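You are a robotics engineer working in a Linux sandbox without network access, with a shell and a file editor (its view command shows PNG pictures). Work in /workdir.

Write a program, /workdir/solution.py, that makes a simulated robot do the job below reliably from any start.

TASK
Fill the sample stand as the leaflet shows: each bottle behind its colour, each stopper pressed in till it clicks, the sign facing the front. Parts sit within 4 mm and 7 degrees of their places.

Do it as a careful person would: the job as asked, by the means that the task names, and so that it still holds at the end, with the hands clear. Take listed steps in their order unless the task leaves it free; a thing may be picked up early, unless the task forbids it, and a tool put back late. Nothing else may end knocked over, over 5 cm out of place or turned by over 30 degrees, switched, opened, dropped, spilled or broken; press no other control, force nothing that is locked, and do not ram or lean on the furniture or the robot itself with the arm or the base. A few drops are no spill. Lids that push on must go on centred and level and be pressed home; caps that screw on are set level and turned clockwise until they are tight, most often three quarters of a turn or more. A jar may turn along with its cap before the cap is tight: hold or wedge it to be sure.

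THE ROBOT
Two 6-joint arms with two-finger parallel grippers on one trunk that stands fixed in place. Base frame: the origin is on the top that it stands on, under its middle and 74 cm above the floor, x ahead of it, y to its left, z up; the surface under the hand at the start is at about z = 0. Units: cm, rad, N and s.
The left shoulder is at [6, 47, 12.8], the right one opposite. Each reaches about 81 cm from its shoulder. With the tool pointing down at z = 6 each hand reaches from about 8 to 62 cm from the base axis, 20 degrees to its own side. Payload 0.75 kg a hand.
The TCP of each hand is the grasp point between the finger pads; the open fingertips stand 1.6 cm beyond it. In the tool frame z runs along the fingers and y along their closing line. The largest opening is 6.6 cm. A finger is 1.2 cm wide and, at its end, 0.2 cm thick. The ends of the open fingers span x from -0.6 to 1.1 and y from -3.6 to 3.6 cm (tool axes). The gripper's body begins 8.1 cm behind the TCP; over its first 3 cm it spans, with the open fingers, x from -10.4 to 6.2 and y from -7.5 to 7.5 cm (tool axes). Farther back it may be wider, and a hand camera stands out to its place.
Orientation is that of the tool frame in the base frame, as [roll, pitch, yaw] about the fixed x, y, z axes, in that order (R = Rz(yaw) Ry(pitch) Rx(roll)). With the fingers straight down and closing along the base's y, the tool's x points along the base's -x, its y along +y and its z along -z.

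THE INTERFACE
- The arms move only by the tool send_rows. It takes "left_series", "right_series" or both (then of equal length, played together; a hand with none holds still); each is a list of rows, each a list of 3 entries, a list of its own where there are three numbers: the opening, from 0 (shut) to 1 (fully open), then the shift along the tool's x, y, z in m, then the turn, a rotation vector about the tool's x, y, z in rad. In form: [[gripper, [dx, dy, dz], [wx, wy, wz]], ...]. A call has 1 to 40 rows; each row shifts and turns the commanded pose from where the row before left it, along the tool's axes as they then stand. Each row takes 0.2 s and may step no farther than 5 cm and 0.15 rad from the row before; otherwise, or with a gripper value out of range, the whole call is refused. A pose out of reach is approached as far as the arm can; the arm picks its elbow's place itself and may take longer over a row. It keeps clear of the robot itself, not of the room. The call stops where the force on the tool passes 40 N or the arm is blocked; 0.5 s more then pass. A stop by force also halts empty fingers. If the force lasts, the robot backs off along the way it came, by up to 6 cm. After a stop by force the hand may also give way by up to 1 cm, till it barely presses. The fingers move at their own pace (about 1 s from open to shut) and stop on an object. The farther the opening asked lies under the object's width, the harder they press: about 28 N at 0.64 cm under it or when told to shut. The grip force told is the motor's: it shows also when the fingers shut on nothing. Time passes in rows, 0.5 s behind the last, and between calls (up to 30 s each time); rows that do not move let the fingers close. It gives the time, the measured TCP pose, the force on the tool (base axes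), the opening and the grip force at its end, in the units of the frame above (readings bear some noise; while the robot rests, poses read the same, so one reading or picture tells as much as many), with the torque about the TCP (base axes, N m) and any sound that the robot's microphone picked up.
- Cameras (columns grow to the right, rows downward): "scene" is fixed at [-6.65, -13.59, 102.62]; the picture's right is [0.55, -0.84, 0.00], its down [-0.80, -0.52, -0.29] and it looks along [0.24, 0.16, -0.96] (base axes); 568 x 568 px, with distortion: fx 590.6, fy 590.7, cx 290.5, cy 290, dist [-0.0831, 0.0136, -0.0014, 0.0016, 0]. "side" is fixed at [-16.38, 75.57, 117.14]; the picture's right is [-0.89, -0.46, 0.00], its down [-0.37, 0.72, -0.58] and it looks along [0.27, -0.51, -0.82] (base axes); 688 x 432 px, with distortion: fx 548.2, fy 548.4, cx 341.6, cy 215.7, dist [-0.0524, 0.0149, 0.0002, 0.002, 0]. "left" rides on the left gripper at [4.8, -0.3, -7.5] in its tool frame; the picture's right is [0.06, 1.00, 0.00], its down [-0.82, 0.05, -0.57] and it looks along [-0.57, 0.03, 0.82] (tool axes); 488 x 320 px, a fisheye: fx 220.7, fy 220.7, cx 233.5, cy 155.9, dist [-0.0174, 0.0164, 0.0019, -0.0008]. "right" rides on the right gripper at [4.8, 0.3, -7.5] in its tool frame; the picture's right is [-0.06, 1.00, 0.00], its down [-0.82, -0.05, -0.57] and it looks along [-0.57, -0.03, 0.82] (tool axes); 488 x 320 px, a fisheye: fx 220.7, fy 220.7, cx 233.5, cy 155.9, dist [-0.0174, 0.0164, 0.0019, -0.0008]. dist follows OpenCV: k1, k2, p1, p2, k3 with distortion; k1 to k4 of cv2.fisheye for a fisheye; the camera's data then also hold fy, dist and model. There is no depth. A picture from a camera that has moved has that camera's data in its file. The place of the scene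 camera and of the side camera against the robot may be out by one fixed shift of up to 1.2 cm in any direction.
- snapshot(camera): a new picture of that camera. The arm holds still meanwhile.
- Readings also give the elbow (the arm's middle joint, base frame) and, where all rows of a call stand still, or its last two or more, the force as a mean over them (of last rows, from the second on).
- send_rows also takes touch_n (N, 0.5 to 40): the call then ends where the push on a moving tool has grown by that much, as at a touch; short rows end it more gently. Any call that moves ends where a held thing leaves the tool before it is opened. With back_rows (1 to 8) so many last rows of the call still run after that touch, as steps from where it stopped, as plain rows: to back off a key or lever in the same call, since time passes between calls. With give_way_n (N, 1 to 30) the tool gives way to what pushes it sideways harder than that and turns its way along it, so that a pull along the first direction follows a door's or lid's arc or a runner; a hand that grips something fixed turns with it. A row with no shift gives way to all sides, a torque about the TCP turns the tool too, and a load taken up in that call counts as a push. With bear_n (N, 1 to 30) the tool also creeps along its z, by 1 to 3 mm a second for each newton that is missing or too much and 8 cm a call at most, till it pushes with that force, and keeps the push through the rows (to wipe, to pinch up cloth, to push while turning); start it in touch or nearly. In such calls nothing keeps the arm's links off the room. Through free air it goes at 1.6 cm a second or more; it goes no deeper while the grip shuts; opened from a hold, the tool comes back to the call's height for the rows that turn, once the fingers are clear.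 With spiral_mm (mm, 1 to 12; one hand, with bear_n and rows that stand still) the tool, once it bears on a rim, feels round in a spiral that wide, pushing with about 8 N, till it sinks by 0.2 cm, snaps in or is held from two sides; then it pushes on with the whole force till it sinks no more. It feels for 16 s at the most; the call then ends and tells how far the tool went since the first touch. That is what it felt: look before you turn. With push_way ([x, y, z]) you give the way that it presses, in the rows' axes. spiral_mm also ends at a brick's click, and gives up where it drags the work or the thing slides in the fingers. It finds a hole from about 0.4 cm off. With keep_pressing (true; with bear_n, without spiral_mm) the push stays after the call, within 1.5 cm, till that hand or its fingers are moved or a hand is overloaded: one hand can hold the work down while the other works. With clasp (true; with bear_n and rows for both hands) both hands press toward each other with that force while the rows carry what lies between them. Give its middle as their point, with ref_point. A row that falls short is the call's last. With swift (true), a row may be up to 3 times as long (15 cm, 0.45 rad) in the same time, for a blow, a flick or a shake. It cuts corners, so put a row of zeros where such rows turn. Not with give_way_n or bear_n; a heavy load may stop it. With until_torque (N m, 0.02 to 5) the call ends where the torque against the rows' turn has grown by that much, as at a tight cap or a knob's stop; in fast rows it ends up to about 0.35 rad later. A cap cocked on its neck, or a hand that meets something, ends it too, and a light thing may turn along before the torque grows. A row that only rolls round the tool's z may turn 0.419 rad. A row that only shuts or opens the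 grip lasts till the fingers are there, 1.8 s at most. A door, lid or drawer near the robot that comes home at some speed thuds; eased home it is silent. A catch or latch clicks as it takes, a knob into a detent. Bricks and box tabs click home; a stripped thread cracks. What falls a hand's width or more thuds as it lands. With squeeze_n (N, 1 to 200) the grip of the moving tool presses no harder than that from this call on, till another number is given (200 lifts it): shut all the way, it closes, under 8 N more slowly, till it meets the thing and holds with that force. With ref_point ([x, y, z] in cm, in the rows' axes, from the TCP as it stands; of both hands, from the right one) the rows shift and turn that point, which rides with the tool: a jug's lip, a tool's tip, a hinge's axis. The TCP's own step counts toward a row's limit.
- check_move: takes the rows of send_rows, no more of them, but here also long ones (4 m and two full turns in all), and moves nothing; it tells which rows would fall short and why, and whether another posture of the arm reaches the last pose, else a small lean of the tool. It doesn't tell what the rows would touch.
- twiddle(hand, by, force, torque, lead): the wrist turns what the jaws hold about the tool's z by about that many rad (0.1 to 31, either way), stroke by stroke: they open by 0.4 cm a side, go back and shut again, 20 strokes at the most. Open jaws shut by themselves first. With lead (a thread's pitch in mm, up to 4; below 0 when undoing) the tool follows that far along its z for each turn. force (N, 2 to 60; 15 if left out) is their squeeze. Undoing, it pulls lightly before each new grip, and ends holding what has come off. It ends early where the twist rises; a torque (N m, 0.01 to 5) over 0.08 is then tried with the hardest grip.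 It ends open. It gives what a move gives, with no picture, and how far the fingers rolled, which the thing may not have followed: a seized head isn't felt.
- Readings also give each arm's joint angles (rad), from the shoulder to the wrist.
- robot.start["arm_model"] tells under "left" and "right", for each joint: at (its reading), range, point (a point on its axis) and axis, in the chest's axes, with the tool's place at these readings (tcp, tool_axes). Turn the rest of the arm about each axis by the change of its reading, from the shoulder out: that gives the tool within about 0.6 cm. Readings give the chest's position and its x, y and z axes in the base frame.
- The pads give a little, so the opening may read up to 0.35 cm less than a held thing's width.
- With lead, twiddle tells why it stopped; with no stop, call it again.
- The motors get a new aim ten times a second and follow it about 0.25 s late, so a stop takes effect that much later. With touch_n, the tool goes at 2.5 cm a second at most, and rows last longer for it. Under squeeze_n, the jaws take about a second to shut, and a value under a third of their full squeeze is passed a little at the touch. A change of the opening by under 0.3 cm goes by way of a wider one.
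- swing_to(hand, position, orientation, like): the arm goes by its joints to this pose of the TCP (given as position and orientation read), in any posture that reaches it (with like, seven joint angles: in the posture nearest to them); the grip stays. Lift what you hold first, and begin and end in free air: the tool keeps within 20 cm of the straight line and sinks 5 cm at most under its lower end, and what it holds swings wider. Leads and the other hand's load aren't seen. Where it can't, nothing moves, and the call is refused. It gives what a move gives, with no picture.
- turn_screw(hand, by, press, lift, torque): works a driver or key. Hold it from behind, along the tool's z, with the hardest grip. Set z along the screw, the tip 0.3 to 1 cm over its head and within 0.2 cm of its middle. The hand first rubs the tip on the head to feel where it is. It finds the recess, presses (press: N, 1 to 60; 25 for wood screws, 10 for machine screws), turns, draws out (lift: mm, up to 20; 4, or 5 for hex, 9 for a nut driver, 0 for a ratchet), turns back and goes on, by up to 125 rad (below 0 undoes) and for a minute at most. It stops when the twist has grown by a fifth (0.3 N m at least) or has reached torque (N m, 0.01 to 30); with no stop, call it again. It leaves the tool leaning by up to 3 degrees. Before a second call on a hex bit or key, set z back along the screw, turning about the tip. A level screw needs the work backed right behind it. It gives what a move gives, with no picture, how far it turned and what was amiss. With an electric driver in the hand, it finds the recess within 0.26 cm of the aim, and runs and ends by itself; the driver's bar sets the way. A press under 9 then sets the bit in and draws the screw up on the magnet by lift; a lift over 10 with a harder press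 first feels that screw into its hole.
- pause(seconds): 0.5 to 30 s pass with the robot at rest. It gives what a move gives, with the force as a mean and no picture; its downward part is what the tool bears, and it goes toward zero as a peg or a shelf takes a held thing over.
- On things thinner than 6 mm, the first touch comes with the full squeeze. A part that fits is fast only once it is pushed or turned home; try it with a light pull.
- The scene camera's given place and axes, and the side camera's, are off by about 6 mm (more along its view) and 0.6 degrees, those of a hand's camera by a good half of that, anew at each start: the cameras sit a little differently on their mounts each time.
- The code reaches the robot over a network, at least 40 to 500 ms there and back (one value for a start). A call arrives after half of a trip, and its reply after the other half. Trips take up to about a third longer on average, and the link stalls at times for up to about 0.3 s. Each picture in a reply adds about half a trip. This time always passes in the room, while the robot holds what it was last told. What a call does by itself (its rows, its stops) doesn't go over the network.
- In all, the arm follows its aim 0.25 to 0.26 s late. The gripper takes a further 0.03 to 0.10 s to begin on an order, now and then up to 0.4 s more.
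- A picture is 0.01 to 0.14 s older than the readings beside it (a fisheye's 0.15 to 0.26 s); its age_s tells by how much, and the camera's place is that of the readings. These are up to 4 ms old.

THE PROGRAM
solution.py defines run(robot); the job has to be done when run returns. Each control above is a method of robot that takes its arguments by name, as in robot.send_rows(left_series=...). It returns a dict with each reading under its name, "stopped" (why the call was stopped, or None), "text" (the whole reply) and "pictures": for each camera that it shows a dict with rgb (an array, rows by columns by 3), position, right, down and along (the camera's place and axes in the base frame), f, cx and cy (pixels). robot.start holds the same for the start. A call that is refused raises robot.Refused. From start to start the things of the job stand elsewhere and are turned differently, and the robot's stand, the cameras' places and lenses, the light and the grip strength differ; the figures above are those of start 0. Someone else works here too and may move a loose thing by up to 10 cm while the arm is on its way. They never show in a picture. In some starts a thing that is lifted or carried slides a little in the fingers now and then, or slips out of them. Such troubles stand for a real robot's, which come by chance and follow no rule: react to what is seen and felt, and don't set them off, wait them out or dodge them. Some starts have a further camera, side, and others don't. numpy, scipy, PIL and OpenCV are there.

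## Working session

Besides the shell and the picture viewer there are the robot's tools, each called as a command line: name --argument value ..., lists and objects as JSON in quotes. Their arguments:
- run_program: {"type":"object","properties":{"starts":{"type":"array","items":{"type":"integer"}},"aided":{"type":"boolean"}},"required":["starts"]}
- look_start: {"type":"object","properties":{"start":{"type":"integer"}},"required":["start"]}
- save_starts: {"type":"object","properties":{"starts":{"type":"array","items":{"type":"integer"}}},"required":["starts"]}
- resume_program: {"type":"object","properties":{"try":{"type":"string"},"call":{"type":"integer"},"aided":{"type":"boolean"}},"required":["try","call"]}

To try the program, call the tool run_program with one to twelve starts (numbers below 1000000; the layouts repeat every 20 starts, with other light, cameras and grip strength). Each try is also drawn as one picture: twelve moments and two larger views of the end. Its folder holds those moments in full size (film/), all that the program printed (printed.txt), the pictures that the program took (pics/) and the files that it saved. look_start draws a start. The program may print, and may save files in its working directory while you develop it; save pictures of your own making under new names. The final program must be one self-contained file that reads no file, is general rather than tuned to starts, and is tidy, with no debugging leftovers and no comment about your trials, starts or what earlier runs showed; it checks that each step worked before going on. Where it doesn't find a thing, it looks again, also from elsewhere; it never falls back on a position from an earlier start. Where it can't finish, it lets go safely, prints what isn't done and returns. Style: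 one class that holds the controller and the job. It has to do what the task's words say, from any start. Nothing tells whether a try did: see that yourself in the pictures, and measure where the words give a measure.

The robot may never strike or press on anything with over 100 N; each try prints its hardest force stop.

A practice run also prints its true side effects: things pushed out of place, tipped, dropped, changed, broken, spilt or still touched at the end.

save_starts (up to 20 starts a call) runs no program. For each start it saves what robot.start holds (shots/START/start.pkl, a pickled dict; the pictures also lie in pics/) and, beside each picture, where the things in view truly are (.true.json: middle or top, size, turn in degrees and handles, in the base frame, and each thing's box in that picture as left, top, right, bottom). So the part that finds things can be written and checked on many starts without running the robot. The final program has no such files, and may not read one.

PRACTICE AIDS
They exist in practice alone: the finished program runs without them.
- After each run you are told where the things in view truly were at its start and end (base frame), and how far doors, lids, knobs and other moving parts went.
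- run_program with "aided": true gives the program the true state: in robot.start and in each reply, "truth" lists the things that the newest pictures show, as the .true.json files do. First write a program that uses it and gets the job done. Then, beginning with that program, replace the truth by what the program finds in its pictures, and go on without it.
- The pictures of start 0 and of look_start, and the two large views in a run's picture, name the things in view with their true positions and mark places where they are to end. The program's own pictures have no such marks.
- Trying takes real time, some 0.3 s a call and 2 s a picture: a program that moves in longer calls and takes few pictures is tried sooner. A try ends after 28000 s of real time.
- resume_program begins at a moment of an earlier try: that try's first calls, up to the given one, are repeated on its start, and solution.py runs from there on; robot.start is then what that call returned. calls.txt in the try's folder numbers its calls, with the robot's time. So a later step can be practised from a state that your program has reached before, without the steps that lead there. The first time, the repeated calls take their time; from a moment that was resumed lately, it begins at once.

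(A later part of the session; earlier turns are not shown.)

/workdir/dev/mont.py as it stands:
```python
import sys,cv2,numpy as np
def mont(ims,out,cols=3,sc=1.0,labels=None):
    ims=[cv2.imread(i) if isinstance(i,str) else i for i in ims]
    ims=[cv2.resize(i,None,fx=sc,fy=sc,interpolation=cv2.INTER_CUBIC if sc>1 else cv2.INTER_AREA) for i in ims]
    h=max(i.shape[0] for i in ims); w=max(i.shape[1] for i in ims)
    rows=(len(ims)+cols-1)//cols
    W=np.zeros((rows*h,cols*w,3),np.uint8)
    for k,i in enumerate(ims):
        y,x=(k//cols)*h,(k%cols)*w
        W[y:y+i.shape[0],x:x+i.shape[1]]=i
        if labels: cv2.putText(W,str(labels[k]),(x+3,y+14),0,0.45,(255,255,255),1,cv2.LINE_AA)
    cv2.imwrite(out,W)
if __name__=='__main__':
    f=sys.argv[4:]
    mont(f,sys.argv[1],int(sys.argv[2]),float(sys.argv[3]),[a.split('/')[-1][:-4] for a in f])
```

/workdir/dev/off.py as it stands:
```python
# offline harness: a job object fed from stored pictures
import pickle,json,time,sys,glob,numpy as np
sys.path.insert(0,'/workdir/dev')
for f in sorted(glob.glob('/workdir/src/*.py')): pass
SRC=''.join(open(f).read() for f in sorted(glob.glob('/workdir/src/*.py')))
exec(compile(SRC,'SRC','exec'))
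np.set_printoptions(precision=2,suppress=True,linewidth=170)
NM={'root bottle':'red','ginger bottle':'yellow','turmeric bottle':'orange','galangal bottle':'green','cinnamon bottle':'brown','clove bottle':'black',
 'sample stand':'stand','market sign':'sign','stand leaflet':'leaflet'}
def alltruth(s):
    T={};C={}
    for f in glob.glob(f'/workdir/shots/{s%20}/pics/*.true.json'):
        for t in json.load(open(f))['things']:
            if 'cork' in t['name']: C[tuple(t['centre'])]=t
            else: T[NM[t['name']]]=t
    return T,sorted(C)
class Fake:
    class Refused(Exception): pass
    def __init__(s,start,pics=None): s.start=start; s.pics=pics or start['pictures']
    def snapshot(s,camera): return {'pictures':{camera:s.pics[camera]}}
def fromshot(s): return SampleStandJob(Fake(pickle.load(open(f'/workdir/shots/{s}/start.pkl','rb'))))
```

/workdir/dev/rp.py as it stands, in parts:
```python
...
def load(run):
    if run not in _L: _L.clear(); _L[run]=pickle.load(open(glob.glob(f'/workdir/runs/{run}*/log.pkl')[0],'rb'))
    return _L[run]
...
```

```bash
cd /workdir; grep -n "TROUBLE\|MOVED\|FAIL" runs/016_start42/out.txt | cut -c1-200; echo; grep -n "FETCH sign" -A70 runs/016_start47/out.txt | cut -c1-200 | head -70
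```

```text
11:[3]     s black FAIL 27/0.40 d=0.00   err [-35.6 16.43 0.0] tilt 0.0/0
91:[76]     l black FAIL 17/0.32 d=0.00   err [-37.13 -32.91 -0.0] tilt 0.0/0
93:[76]     l black FAIL 17/0.32 d=0.00   err [-37.13 -32.91 -0.0] tilt 0.0/0
150:[143]     r black FAIL 0/0.00 d=0.00   err [-37.14 -32.92 -0.0] tilt 0.0/0
152:[143]     r black FAIL 0/0.00 d=0.00   err [-37.14 -32.92 -0.0] tilt 0.0/0
153:[145]     r black FAIL 39/0.37 d=0.00   err [-37.14 -32.92 -0.0] tilt 0.0/0
155:[145]     r black FAIL 39/0.37 d=0.00   err [-37.14 -32.92 -0.0] tilt 0.0/0
156:[147]     r black FAIL 0/0.00 d=0.00   err [-37.14 -32.92 -0.0] tilt 0.0/0
158:[147]     r black FAIL 0/0.00 d=0.00   err [-37.14 -32.92 -0.0] tilt 0.0/0
159:[147] TROUBLE black is no longer where it was
167:[152]     s black FAIL 25/0.35 d=0.00   err [-35.15 15.53 0.0] tilt 0.0/0
168:[152]     s black FAIL 12/0.35 d=0.00   err [-35.03 15.59 -2.38] tilt 90.0/0
173:[153]     s black FAIL 14/0.17 d=0.00   err [-47.52 -74.02 0.0] tilt 0.0/0
174:[153]     s black FAIL 12/0.44 d=0.00   err [-48.38 -73.32 -2.38] tilt 90.0/0
218:[200]     r red FAIL 12/0.57 d=0.00   err [-1.23 2.22 0.01] tilt 0.1/0
264:[238]     r orange FAIL 19/0.56 d=0.00   err [-1.29 2.19 0.0] tilt 0.1/0

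339:[336] FETCH sign t=734.1
340-[338]     r sign ok 56/0.52 93/0.87 d=0.21   err [-1.19 -0.08 0.0] tilt 0.0/0 dyaw -179.0
341-[338]     r sign ok 86/0.80 d=0.07   err [-1.19 -0.01 0.0] tilt 0.1/0 dyaw 0.8
342-[338] GRASP right sign [40.9 -23.39 13.72 1.59 0.65] t=746.4
343-[340]   settled in 1 [0.02 0.07 0.26]
344-[341]     r sign ok 79/0.81 d=0.03   err [-1.16 0.01 0.0] tilt 0.1/0 dyaw 0.6
345-[342]   settled in 1 [0.03 -0.0 -0.17]
346-[343]     r sign ok 83/0.83 d=0.01   err [-1.15 0.01 0.0] tilt 0.1/0 dyaw 0.5
347-[344]   lowered right 0.11 F [0.8 0.7 1.9]
348-[346] DELIVER right sign t=765.5
349-[347] SEND_OBSERVER right [30.81 8.3 15.42 1.65 0.65] [30.3 14.68 2.05 -1.5 3.14] t=770.9
350-     [348] left hand out of reach, approached as far as the arm can: row 7 (row 7: joint 5 at its end (1 is at the shoulder); short by 1.6 cm and 0.0 rad)
351-[348] TROUBLE the left arm was stopped: out of reach
352-[348] RECOVER t=773.4
353-[349] DELIVER right sign t=774.4
354-     [350] left hand out of reach, approached as far as the arm can: row 1 (row 1: joint 5 at its end (1 is at the shoulder); short by 0.4 cm and 0.0 rad)
355-[350] TROUBLE the left arm was stopped: out of reach
356-[350] RECOVER t=775.2
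357-[351] DELIVER right sign t=776.2
358-     [352] left hand out of reach, approached as far as the arm can: row 1 (row 1: joint 5 at its end (1 is at the shoulder); short by 0.5 cm and 0.0 rad)
359-[352] TROUBLE the left arm was stopped: out of reach
360-[352] RECOVER t=777.1
361-[353] DELIVER right sign t=778.1
362-     [354] left hand out of reach, approached as far as the arm can: row 1 (row 1: joint 5 at its end (1 is at the shoulder); short by 0.5 cm and 0.0 rad)
363-[354] TROUBLE the left arm was stopped: out of reach
364-[354] RECOVER t=779.0
365-[355] DELIVER right sign t=780.0
366-     [356] left hand out of reach, approached as far as the arm can: row 1 (row 1: joint 5 at its end (1 is at the shoulder); short by 0.4 cm and 0.0 rad)
367-[356] TROUBLE the left arm was stopped: out of reach
368-[356] RECOVER t=780.8
369-[357] DELIVER right sign t=781.9
370-     [358] left hand out of reach, approached as far as the arm can: row 1 (row 1: joint 5 at its end (1 is at the shoulder); short by 0.5 cm and 0.0 rad)
371-[358] TROUBLE the left arm was stopped: out of reach
372-[358] RECOVER t=782.7
373-[359] DELIVER right sign t=783.7
374-     [360] left hand out of reach, approached as far as the arm can: row 1 (row 1: joint 5 at its end (1 is at the shoulder); short by 0.4 cm and 0.0 rad)
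375-[360] TROUBLE the left arm was stopped: out of reach
376-[360] SET_DOWN right sign t=784.5
377-[360] TROUBLE there is no free spot for sign
378-     [361] left hand out of reach, approached as far as the arm can: row 1 (row 1: joint 5 at its end (1 is at the shoulder); short by 0.4 cm and 0.0 rad)
379-[361] TROUBLE the left arm was stopped: out of reach
```

```bash
cd /workdir && head -130 runs/016_start43/out.txt | cut -c1-190; grep -n "TROUBLE" runs/016_start43/out.txt
```

```text
[0] FIND stand leaflet tray sign red yellow orange green brown black t=0.0
[3]       search stand 0.70 [33.56 2.7 130.02]
[3]     s stand ok 387/0.96 d=0.14   err [2.74 0.21 -0.0] tilt 0.0/0 dyaw 0.2
[3]       search tray 0.90 [36.25 -31.75 90.74]
[3]       search leaflet 0.75 [61.18 15.0 -94.94]
[3]       search sign 0.52 [49.7 -31.3 90.0]
[3]     s sign ok 105/0.66 d=0.24   err [2.78 0.47 -0.0] tilt 0.0/0 dyaw -179.7
[3]     s sign ok 105/0.66 d=0.01   err [2.78 0.48 -0.0] tilt 0.0/0 dyaw 0.3
[3]     s black FAIL 17/0.16 d=0.00   err [-23.68 14.1 0.0] tilt 0.0/0
[3]     s brown ok 48/0.42 d=0.09   err [1.58 0.88 0.0] tilt 0.0/0
[3]     s yellow ok 92/0.79 d=0.26   err [2.36 0.5 0.0] tilt 0.0/0
[3]     s orange ok 91/0.90 d=0.63   err [2.31 0.66 -0.0] tilt 0.0/0
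[4]       search stand 0.59 [31.74 5.31 129.63]
[4]     s stand ok 178/0.45 372/0.95 d=0.07   err [2.47 0.5 -0.0] tilt 0.0/0 dyaw 0.4
[4]       search tray 0.14 [30.38 -21.62 152.34]
[4]       search leaflet 0.56 [60.25 16.88 -94.25]
[4]     s green ok 56/0.84 d=0.67   err [1.93 1.0 0.0] tilt 0.0/0
[4]     s red ok 57/0.89 d=0.25   err [1.63 1.05 0.0] tilt 0.0/0
[4]     s black ok 22/0.44 d=0.68   err [1.68 1.11 0.0] tilt 0.0/0
[5]     fingers True 92/1.00
[7]     fingers True 89/0.97
[7]       search stand 0.66 [29.85 1.93 124.65]
[7]     r stand ok 49/0.14 304/0.94 d=0.12   err [2.34 0.52 -0.0] tilt 0.0/0 dyaw 0.3
[9]     fingers True 91/0.99
[9]     r stand ok 363/0.93 364/0.94 d=0.02   err [2.35 0.5 -0.0] tilt 0.0/0 dyaw 0.3
[11]     fingers True 88/0.96
[11]     r stand ok 321/0.92 321/0.92 d=0.00   err [2.35 0.51 -0.0] tilt 0.0/0 dyaw 0.3
[13]     fingers True 86/0.93
[13]     r stand ok 321/0.92 321/0.92 d=0.01   err [2.34 0.51 -0.0] tilt 0.0/0 dyaw 0.2
[15]     fingers True 92/1.00
[17]     fingers True 92/1.00
[17]       search stand 0.76 [31.08 1.11 129.48]
[17]     l stand ok 50/0.12 379/0.93 d=0.18   err [2.16 0.47 -0.0] tilt 0.1/0 dyaw 0.3
[19]     fingers True 89/0.97
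[19]     l stand ok 363/0.93 363/0.93 d=0.01   err [2.17 0.48 -0.0] tilt 0.1/0 dyaw 0.3
[21]     fingers True 92/1.00
[21]     l stand ok 340/0.94 340/0.94 d=0.02   err [2.15 0.47 -0.0] tilt 0.1/0 dyaw 0.3
[23]     fingers True 91/0.99
[23]     l stand ok 349/0.94 349/0.94 d=0.00   err [2.15 0.47 -0.0] tilt 0.1/0 dyaw 0.3
[23] FETCH red t=69.2
[25]     l red ok 101/0.85 103/0.87 d=0.23   err [1.49 0.78 0.0] tilt 0.0/0
[25]     l yellow ok 107/0.88 107/0.88 d=0.20   err [1.73 0.54 -0.0] tilt 0.0/0
[25]     l orange ok 47/0.89 46/0.88 d=0.02   err [1.81 0.7 0.0] tilt 0.0/0
[25]     l green ok 57/0.88 57/0.88 d=0.06   err [1.72 0.68 0.0] tilt 0.0/0
[25]     l black ok 98/0.80 97/0.80 d=0.06   err [1.62 0.7 0.0] tilt 0.0/0
[25] GRASP left red [40.19 46.03 5.78 -0.79 0.6] t=74.6
[28]   settled in 2 [0.05 -0.09 -0.02]
[29]     l red ok 87/0.82 87/0.82 d=0.00   err [1.53 0.69 0.0] tilt 0.0/0
[30]   lowered left 0.07 F [0.5 0.4 2.3]
[32] DELIVER left red t=89.9
[34]     l red ok 42/0.89 41/0.87 26/0.52 40/0.85 24/0.42 42/0.89 41/0.87 41/0.87 d=0.06   err [2.06 0.72 -0.07] tilt 2.5/2
[34] INSERT left red [41.62 -6.54 7.26 -1.13 0.61] t=96.6
[37]   settled in 2 [0.03 -0.01 0.13]
[38]   OVER red est miss [-0.03 -0.02 3.73] rel err [0.09 -0.19 -0.06]
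     [39] stopped in row 7 (left hand): touch
     [40] stopped in row 3 (left hand): touch
[40]   lowered left 2.12 F [-0.2 1.5 -0.3]
     [41] the left tool went since the first touch: [0.35, -0.58, -0.09]
[46]   settled in 3 [-0.0 -0.07 0.05]
[47]   OVER red est miss [-0.05 0.04 3.65] rel err [-0.5 -0.17 -0.14]
     [48] stopped in row 8 (left hand): touch
     [49] stopped in row 6 (left hand): touch
[49]   lowered left 2.13 F [-0.9 1.5 1.0]
     [50] the left tool went since the first touch: [0.23, -0.59, -0.19] | stopped in row 8 (left hand): it sank and bears again, or is held from two sides
[56]   settled in 4 [0.09 -0.1 -0.06]
[61]   settled in 4 [-0.05 0.1 0.03]
[62]   OVER red est miss [0.11 -0.03 3.63] rel err [-0.58 -0.2 -0.16]
     [63] stopped in row 9 (left hand): touch
     [64] stopped in row 5 (left hand): touch
[64]   lowered left 2.28 F [-0.5 2.9 -0.1]
     [65] the left tool went since the first touch: [0.45, -0.86, -0.37] | stopped in row 8 (left hand): it sank and bears again, or is held from two sides
[67] TROUBLE red does not go in
[67] RECOVER t=173.8
[69] DELIVER left red t=177.7
[71] INSERT left red [41.6 -6.52 7.2 -1.13 0.61] t=179.4
[75]   settled in 3 [0.02 0.06 -0.08]
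[76]   OVER red est miss [0.03 -0.06 3.52] rel err [-0.81 -0.09 -0.36]
     [77] stopped in row 7 (left hand): touch
     [78] stopped in row 6 (left hand): touch
[78]   lowered left 2.25 F [-0.3 1.5 0.7]
     [79] left hand out of reach, approached as far as the arm can: row 8 (row 8: joint 2 at its end (1 is at the shoulder); short by 0.0 cm and 0.0 rad) | the left tool went since the first
[79] RELEASE left red stand t=203.9
     [82] left hand out of reach, approached as far as the arm can: row 1 (row 1: the arm is stretched; short by 1.8 cm and 0.052 rad)
[82] TROUBLE the left arm was stopped: out of reach
[82] RECOVER t=207.9
     [84] left hand out of reach, approached as far as the arm can: row 2 (row 2: the arm is stretched; short by 0.6 cm and 0.0 rad)
[84] TROUBLE the left arm was stopped: out of reach
[84] RECOVER t=210.4
     [86] left hand out of reach, approached as far as the arm can: row 2 (row 2: the arm is stretched; short by 0.6 cm and 0.0 rad)
[86] TROUBLE the left arm was stopped: out of reach
[86] RECOVER t=212.5
     [88] left hand out of reach, approached as far as the arm can: row 1 (row 1: the arm is stretched; short by 0.4 cm and 0.0 rad)
[88] TROUBLE the left arm was stopped: out of reach
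[88] RECOVER t=214.4
     [90] left hand out of reach, approached as far as the arm can: row 2 (row 2: the arm is stretched; short by 0.5 cm and 0.0 rad)
[90] TROUBLE the left arm was stopped: out of reach
[90] RECOVER t=216.5
     [92] left hand out of reach, approached as far as the arm can: row 2 (row 2: the arm is stretched; short by 0.7 cm and 0.0 rad)
[92] TROUBLE the left arm was stopped: out of reach
[92] FETCH yellow t=218.7
[94]     l yellow ok 99/0.85 100/0.85 d=0.02   err [1.71 0.55 -0.0] tilt 0.0/0
[94]     l orange ok 54/0.84 54/0.84 d=0.00   err [1.79 0.71 -0.0] tilt 0.0/0
[94]     l green ok 97/0.82 97/0.82 d=0.02   err [1.71 0.64 -0.0] tilt 0.0/0
[94]     l brown ok 95/0.78 96/0.79 d=0.94 MOVED  err [1.82 0.56 0.0] tilt 0.0/0
[94]     l black ok 43/0.45 43/0.45 d=0.02   err [1.62 0.66 0.0] tilt 0.0/0
[94] GRASP left yellow [27.72 38.58 5.83 -0.52 0.35] t=225.4
[97]   settled in 2 [-0.08 0.06 0.02]
[98]     l yellow ok 94/0.81 94/0.81 d=0.00   err [1.7 0.53 -0.0] tilt 0.0/0
[99]   lowered left 0.00 F [1.2 0.7 2.4]
[101] DELIVER left yellow t=240.2
[103]     l stand ok 96/0.99 d=0.18   err [1.88 0.75 0.0] tilt 0.1/0 dyaw 1.1
[103] INSERT left yellow [38.28 -2.65 7.24 -1.13 0.35] t=245.6
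[108]   settled in 4 [-0.04 -0.02 -0.23]
[109]     l stand ok 101/0.98 d=0.06   err [1.92 0.71 0.0] tilt 0.1/0 dyaw 1.1
[112]   settled in 3 [0.02 -0.02 -0.03]
[113]     l stand ok 97/0.97 d=0.01   err [1.92 0.7 0.0] tilt 0.1/0 dyaw 1.1
[113]   OVER yellow est miss [-0.02 0.0 3.55] rel err [-0.06 -0.05 -0.04]
     [114] stopped in row 7 (left hand): touch
     [116] stopped in row 3 (left hand): touch
[116]   lowered left -0.02 F [-1.9 2.0 -0.1]
[116] RELEASE left yellow stand t=268.7
[120]     l stand ok 112/0.99 d=0.03   err [1.95 0.68 0.0] tilt 0.1/0 dyaw 1.1
[120]     l yellow ok 79/0.76 d=0.06   err [2.05 0.74 0.01] tilt 0.2/0
[120] FETCH orange t=274.0
[122]     l orange ok 110/0.94 110/0.94 d=0.00   err [1.78 0.71 0.0] tilt 0.0/0
[122]     l black ok 96/0.86 97/0.87 d=0.02   err [1.63 0.65 0.0] tilt 0.0/0
[122] GRASP left orange [44.39 28.26 5.83 -0.52 0.35] t=278.8
[124]   settled in 1 [-0.05 0.09 0.01]
[125]     l orange ok 88/0.76 91/0.78 d=0.00   err [1.77 0.72 0.0] tilt 0.0/0
[126]   lowered left 0.04 F [0.9 0.1 2.4]
72:[67] TROUBLE red does not go in
84:[82] TROUBLE the left arm was stopped: out of reach
87:[84] TROUBLE the left arm was stopped: out of reach
90:[86] TROUBLE the left arm was stopped: out of reach
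93:[88] TROUBLE the left arm was stopped: out of reach
96:[90] TROUBLE the left arm was stopped: out of reach
99:[92] TROUBLE the left arm was stopped: out of reach
254:[258] TROUBLE stopper 1 does not go in
287:[293] TROUBLE stopper 1 does not go in
316:[322] TROUBLE stopper 1 does not go in
349:[354] TROUBLE stopper 1 does not go in
372:[383] TROUBLE stopper 1 does not go in
414:[432] TROUBLE stopper 1 does not go in
447:[467] TROUBLE stopper 1 does not go in
580:[602] TROUBLE the right arm was stopped: out of reach
584:[604] TROUBLE the right arm was stopped: out of reach
588:[606] TROUBLE the right arm was stopped: out of reach
592:[608] TROUBLE the right arm was stopped: out of reach
596:[610] TROUBLE the right arm was stopped: out of reach
600:[612] TROUBLE the right arm was stopped: out of reach
604:[614] TROUBLE the right arm was stopped: out of reach
```

View /workdir/runs/016_start43/film.png

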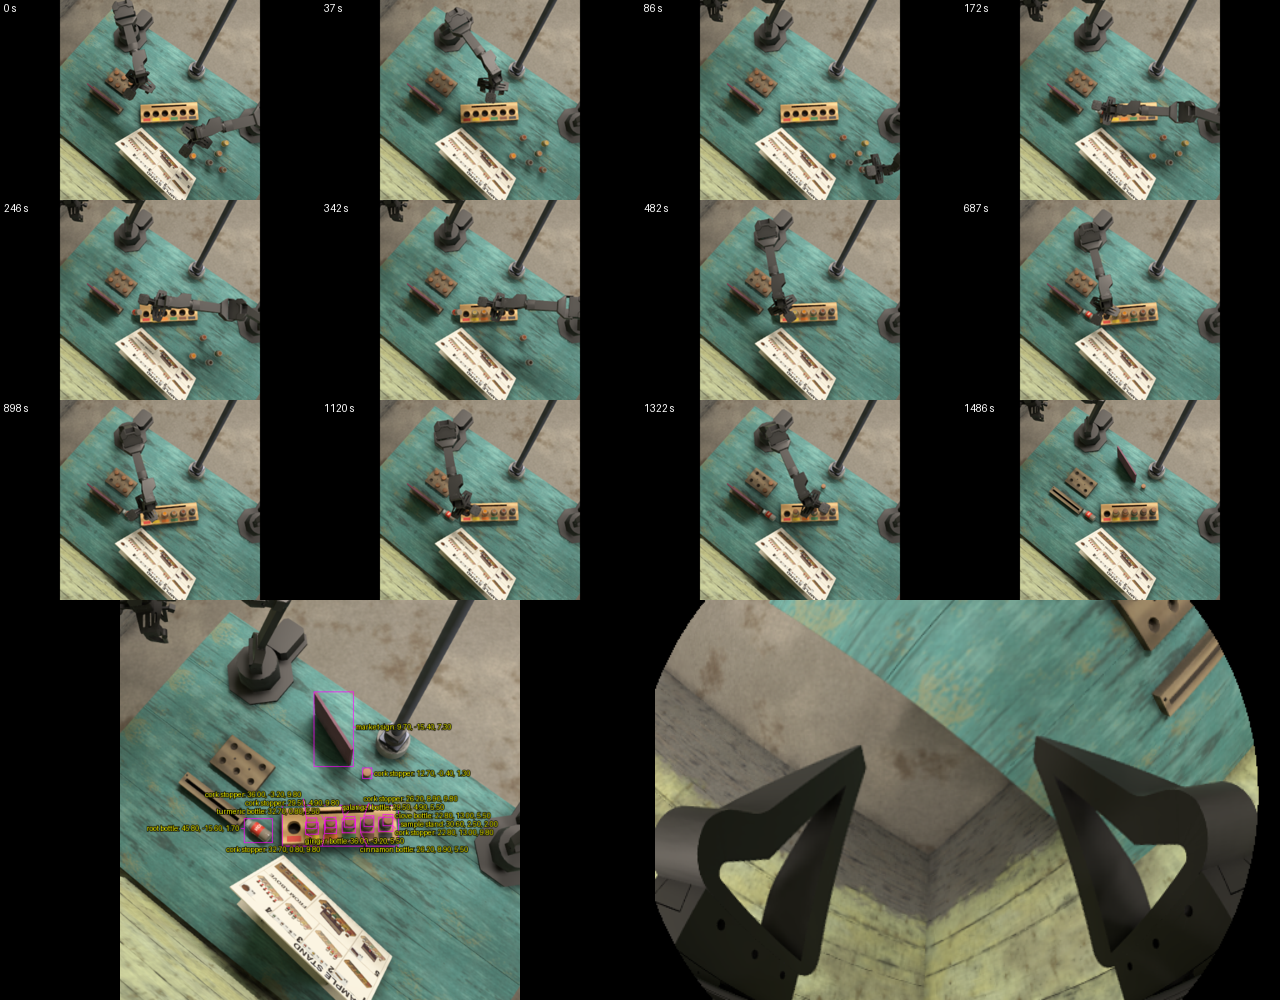

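```bash
cd /workdir && python dev/rp.py 016_start43 1 0 34:stand,red 38:stand,red 109:stand,yellow 47:stand,red 76:stand,red 120:stand,yellow; python - <<'EOF'
import pickle,numpy as np
log,st=pickle.load(open('/workdir/runs/016_start43/log.pkl','rb'))
print(log[0][2]['arm_model']['left']['range'],log[0][2]['arm_model']['right']['range'])
for i in list(range(37,42))+list(range(75,86)):
    n,k,r=log[i]
    if n!='snapshot': print(i,r['left_position'],r['left_orientation'],r['left_joint angles'],r['left_width'],r['left_wrist_force'],r.get('heard'),[l for l in r['text'].split('\n') if 'went' in l or 'reach' in l])
EOF
sed -n 560,610p runs/016_start43/out.txt | cut -c1-220
```

```text
34 stand False
34 red True
38 stand True
38 red True
109 stand True
109 yellow True
47 stand True
47 red True
76 stand True
76 red False
120 stand True
120 yellow True
[[-3.05433, 3.05433], [-1.81514, 1.22173], [0.0, 0.0], [0.03491, 3.10669], [-3.05433, 3.05433], [-1.8326, 2.19911], [-3.05433, 3.05433]] [[-3.05433, 3.05433], [-1.81514, 1.22173], [0.0, 0.0], [0.03491, 3.10669], [-3.05433, 3.05433], [-1.8326, 2.19911], [-3.05433, 3.05433]]
37 [39.18, -7.59, 11.34] [3.127, 0.646, 2.0] [1.002, 0.634, 0.0, 1.145, 0.105, 0.724, -0.19] 3.26 [1.9, -0.9, 3.0] None []
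39 [39.22, -7.58, 9.76] [3.128, 0.649, 2.002] [1.004, 0.646, 0.0, 1.178, 0.108, 0.675, -0.195] 3.26 [0.2, -0.7, 2.5] None []
40 [39.22, -7.58, 9.73] [3.124, 0.649, 2.0] [1.004, 0.646, 0.0, 1.18, 0.106, 0.672, -0.194] 3.26 [-0.2, 1.5, -0.3] None []
41 [39.9, -8.9, 8.51] [-3.138, 0.644, 2.031] [1.005, 0.721, 0.0, 1.084, 0.103, 0.698, -0.162] 3.24 [-4.4, 8.2, 7.9] None ['the left tool went since the first touch: [0.35, -0.58, -0.09]']
75 [39.19, -7.56, 11.13] [3.129, 0.639, 2.005] [1.004, 0.639, 0.0, 1.138, 0.098, 0.733, -0.18] 3.24 [1.4, -1.6, 1.3] None []
77 [39.29, -7.74, 9.9] [3.127, 0.653, 2.007] [1.004, 0.651, 0.0, 1.166, 0.105, 0.677, -0.185] 3.24 [0.8, -0.7, -0.2] None []
78 [39.36, -7.84, 9.87] [3.122, 0.658, 2.006] [1.005, 0.653, 0.0, 1.168, 0.099, 0.668, -0.183] 3.24 [-0.3, 1.5, 0.7] None []
79 [41.93, -13.11, 6.08] [3.108, 0.545, 1.99] [1.023, 1.18, 0.0, 0.244, 0.037, 1.175, -0.126] 3.22 [-2.3, 1.2, 8.6] None ['left hand out of reach, approached as far as the arm can: row 8 (row 8: joint 2 at its end (1 is at the shoulder); short by 0.0 cm and 0.0 rad)', 'the left tool went since the first touch: [1.48, -2.95, -2.31]']
80 [41.86, -13.11, 5.82] [3.114, 0.543, 1.991] [1.023, 1.175, 0.0, 0.264, 0.04, 1.162, -0.126] 3.62 [0.1, -0.5, -0.3] None []
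81 [41.91, -13.11, 5.77] [3.11, 0.543, 1.991] [1.023, 1.194, 0.0, 0.225, 0.038, 1.182, -0.126] 5.02 [1.3, -1.6, -0.4] None []
82 [41.91, -13.13, 5.75] [3.11, 0.541, 1.991] [1.023, 1.194, 0.0, 0.225, 0.038, 1.182, -0.126] 5.02 [1.9, -1.7, 0.1] None ['left hand out of reach, approached as far as the arm can: row 1 (row 1: the arm is stretched; short by 1.8 cm and 0.052 rad)']
83 [41.96, -13.09, 5.76] [3.107, 0.541, 1.99] [1.023, 1.185, 0.0, 0.241, 0.035, 1.175, -0.126] 6.6 [0.4, -0.4, -0.8] None []
84 [41.85, -12.98, 5.55] [3.11, 0.534, 1.992] [1.023, 1.169, 0.0, 0.279, 0.037, 1.159, -0.126] 6.6 [1.2, -0.9, -0.4] None ['left hand out of reach, approached as far as the arm can: row 2 (row 2: the arm is stretched; short by 0.6 cm and 0.0 rad)']
85 [41.84, -12.98, 5.58] [3.11, 0.536, 1.992] [1.023, 1.169, 0.0, 0.279, 0.037, 1.161, -0.126] 6.6 [1.5, -1.6, -2.0] None []
[578]     r black ok 77/0.83 d=0.01   err [2.08 0.54 -0.03] tilt 0.2/0
[578]     r stopper 6 ok 19/0.76 19/0.76 4/0.14 19/0.76 19/0.76 19/0.76 19/0.73 18/0.78 d=0.10   err [2.0 0.65 -0.04] tilt 1.0/0
[578] INSERT right stopper 6 [24.89 13.24 11.52 1.74 0.5] t=1402.3
[582]   settled in 4 [-0.07 -0.07 -0.41]
[583]     r black ok 52/0.74 d=0.01   err [2.07 0.54 -0.03] tilt 0.2/0
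[583]     r stopper 6 ok 21/0.84 22/0.85 5/0.17 21/0.84 7/0.23 22/0.88 21/0.84 15/0.62 d=0.01   err [2.01 0.6 -0.12] tilt 0.3/2
[583]   OVER stopper 6 est miss [-0.02 0.07 1.72] rel err [0.08 0.01 -0.08]
     [585] heard: snap
[585]   lowered right -0.03 F [0.8 1.0 5.4]
[585] RELEASE right stopper 6 black t=1415.0
[589]     r black FAIL 17/0.55 d=0.00   err [2.07 0.44 -0.03] tilt 0.2/0
[589]     r stopper 6 ok 40/1.00 d=0.13   err [2.03 0.57 -0.04] tilt 0.3/0
[589] FETCH sign t=1419.5
[591]     r sign ok 80/0.81 80/0.81 d=0.04   err [2.24 0.52 -0.0] tilt 0.1/0 dyaw 0.2
[591] GRASP right sign [49.23 -28.93 13.62 1.57 0.3] t=1426.5
[595]   settled in 3 [-0.03 -0.05 -0.23]
[596]     r sign ok 37/0.56 d=0.01   err [2.23 0.52 -0.0] tilt 0.1/0 dyaw 0.2
[599]   lowered right -0.02 F [1.4 1.2 1.8]
[601] DELIVER right sign t=1446.8
     [602] right hand out of reach, approached as far as the arm can: row 10 (row 10: joint 5 at its end (1 is at the shoulder); short by 1.9 cm and 0.122 rad)
[602] TROUBLE the right arm was stopped: out of reach
[602] RECOVER t=1449.5
[603] DELIVER right sign t=1450.6
     [604] right hand out of reach, approached as far as the arm can: row 2 (row 2: joint 5 at its end (1 is at the shoulder); short by 1.8 cm and 0.122 rad)
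[604] TROUBLE the right arm was stopped: out of reach
[604] RECOVER t=1451.7
[605] DELIVER right sign t=1452.7
     [606] right hand out of reach, approached as far as the arm can: row 2 (row 2: joint 5 at its end (1 is at the shoulder); short by 2.0 cm and 0.122 rad)
[606] TROUBLE the right arm was stopped: out of reach
[606] RECOVER t=1453.8
[607] DELIVER right sign t=1454.9
     [608] right hand out of reach, approached as far as the arm can: row 2 (row 2: joint 5 at its end (1 is at the shoulder); short by 1.8 cm and 0.122 rad)
[608] TROUBLE the right arm was stopped: out of reach
[608] RECOVER t=1456.0
[609] DELIVER right sign t=1457.1
     [610] right hand out of reach, approached as far as the arm can: row 2 (row 2: joint 5 at its end (1 is at the shoulder); short by 1.8 cm and 0.122 rad)
[610] TROUBLE the right arm was stopped: out of reach
[610] RECOVER t=1458.2
[611] DELIVER right sign t=1459.3
     [612] right hand out of reach, approached as far as the arm can: row 1 (row 1: joint 5 at its end (1 is at the shoulder); short by 0.4 cm and 0.0 rad)
[612] TROUBLE the right arm was stopped: out of reach
[612] RECOVER t=1460.2
[613] DELIVER right sign t=1461.2
     [614] right hand out of reach, approached as far as the arm can: row 2 (row 2: joint 5 at its end (1 is at the shoulder); short by 1.8 cm and 0.122 rad)
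[614] TROUBLE the right arm was stopped: out of reach
[614] SET_DOWN right sign t=1462.4
[616]     r sign ok 45/0.94 41/0.85 39/0.85 43/0.90 43/0.93 44/0.88 41/0.85 39/0.83 d=0.10   err [2.05 0.62 -0.19] tilt 2.2/2 dyaw 0.4
[617]   settled in 1 [-0.22 0.26 -0.01]
     [618] stopped in row 7 (right hand): touch
[618]   lowered right -0.16 F [0.2 0.4 1.4]
[618] RELEASE right sign t=1471.8
```

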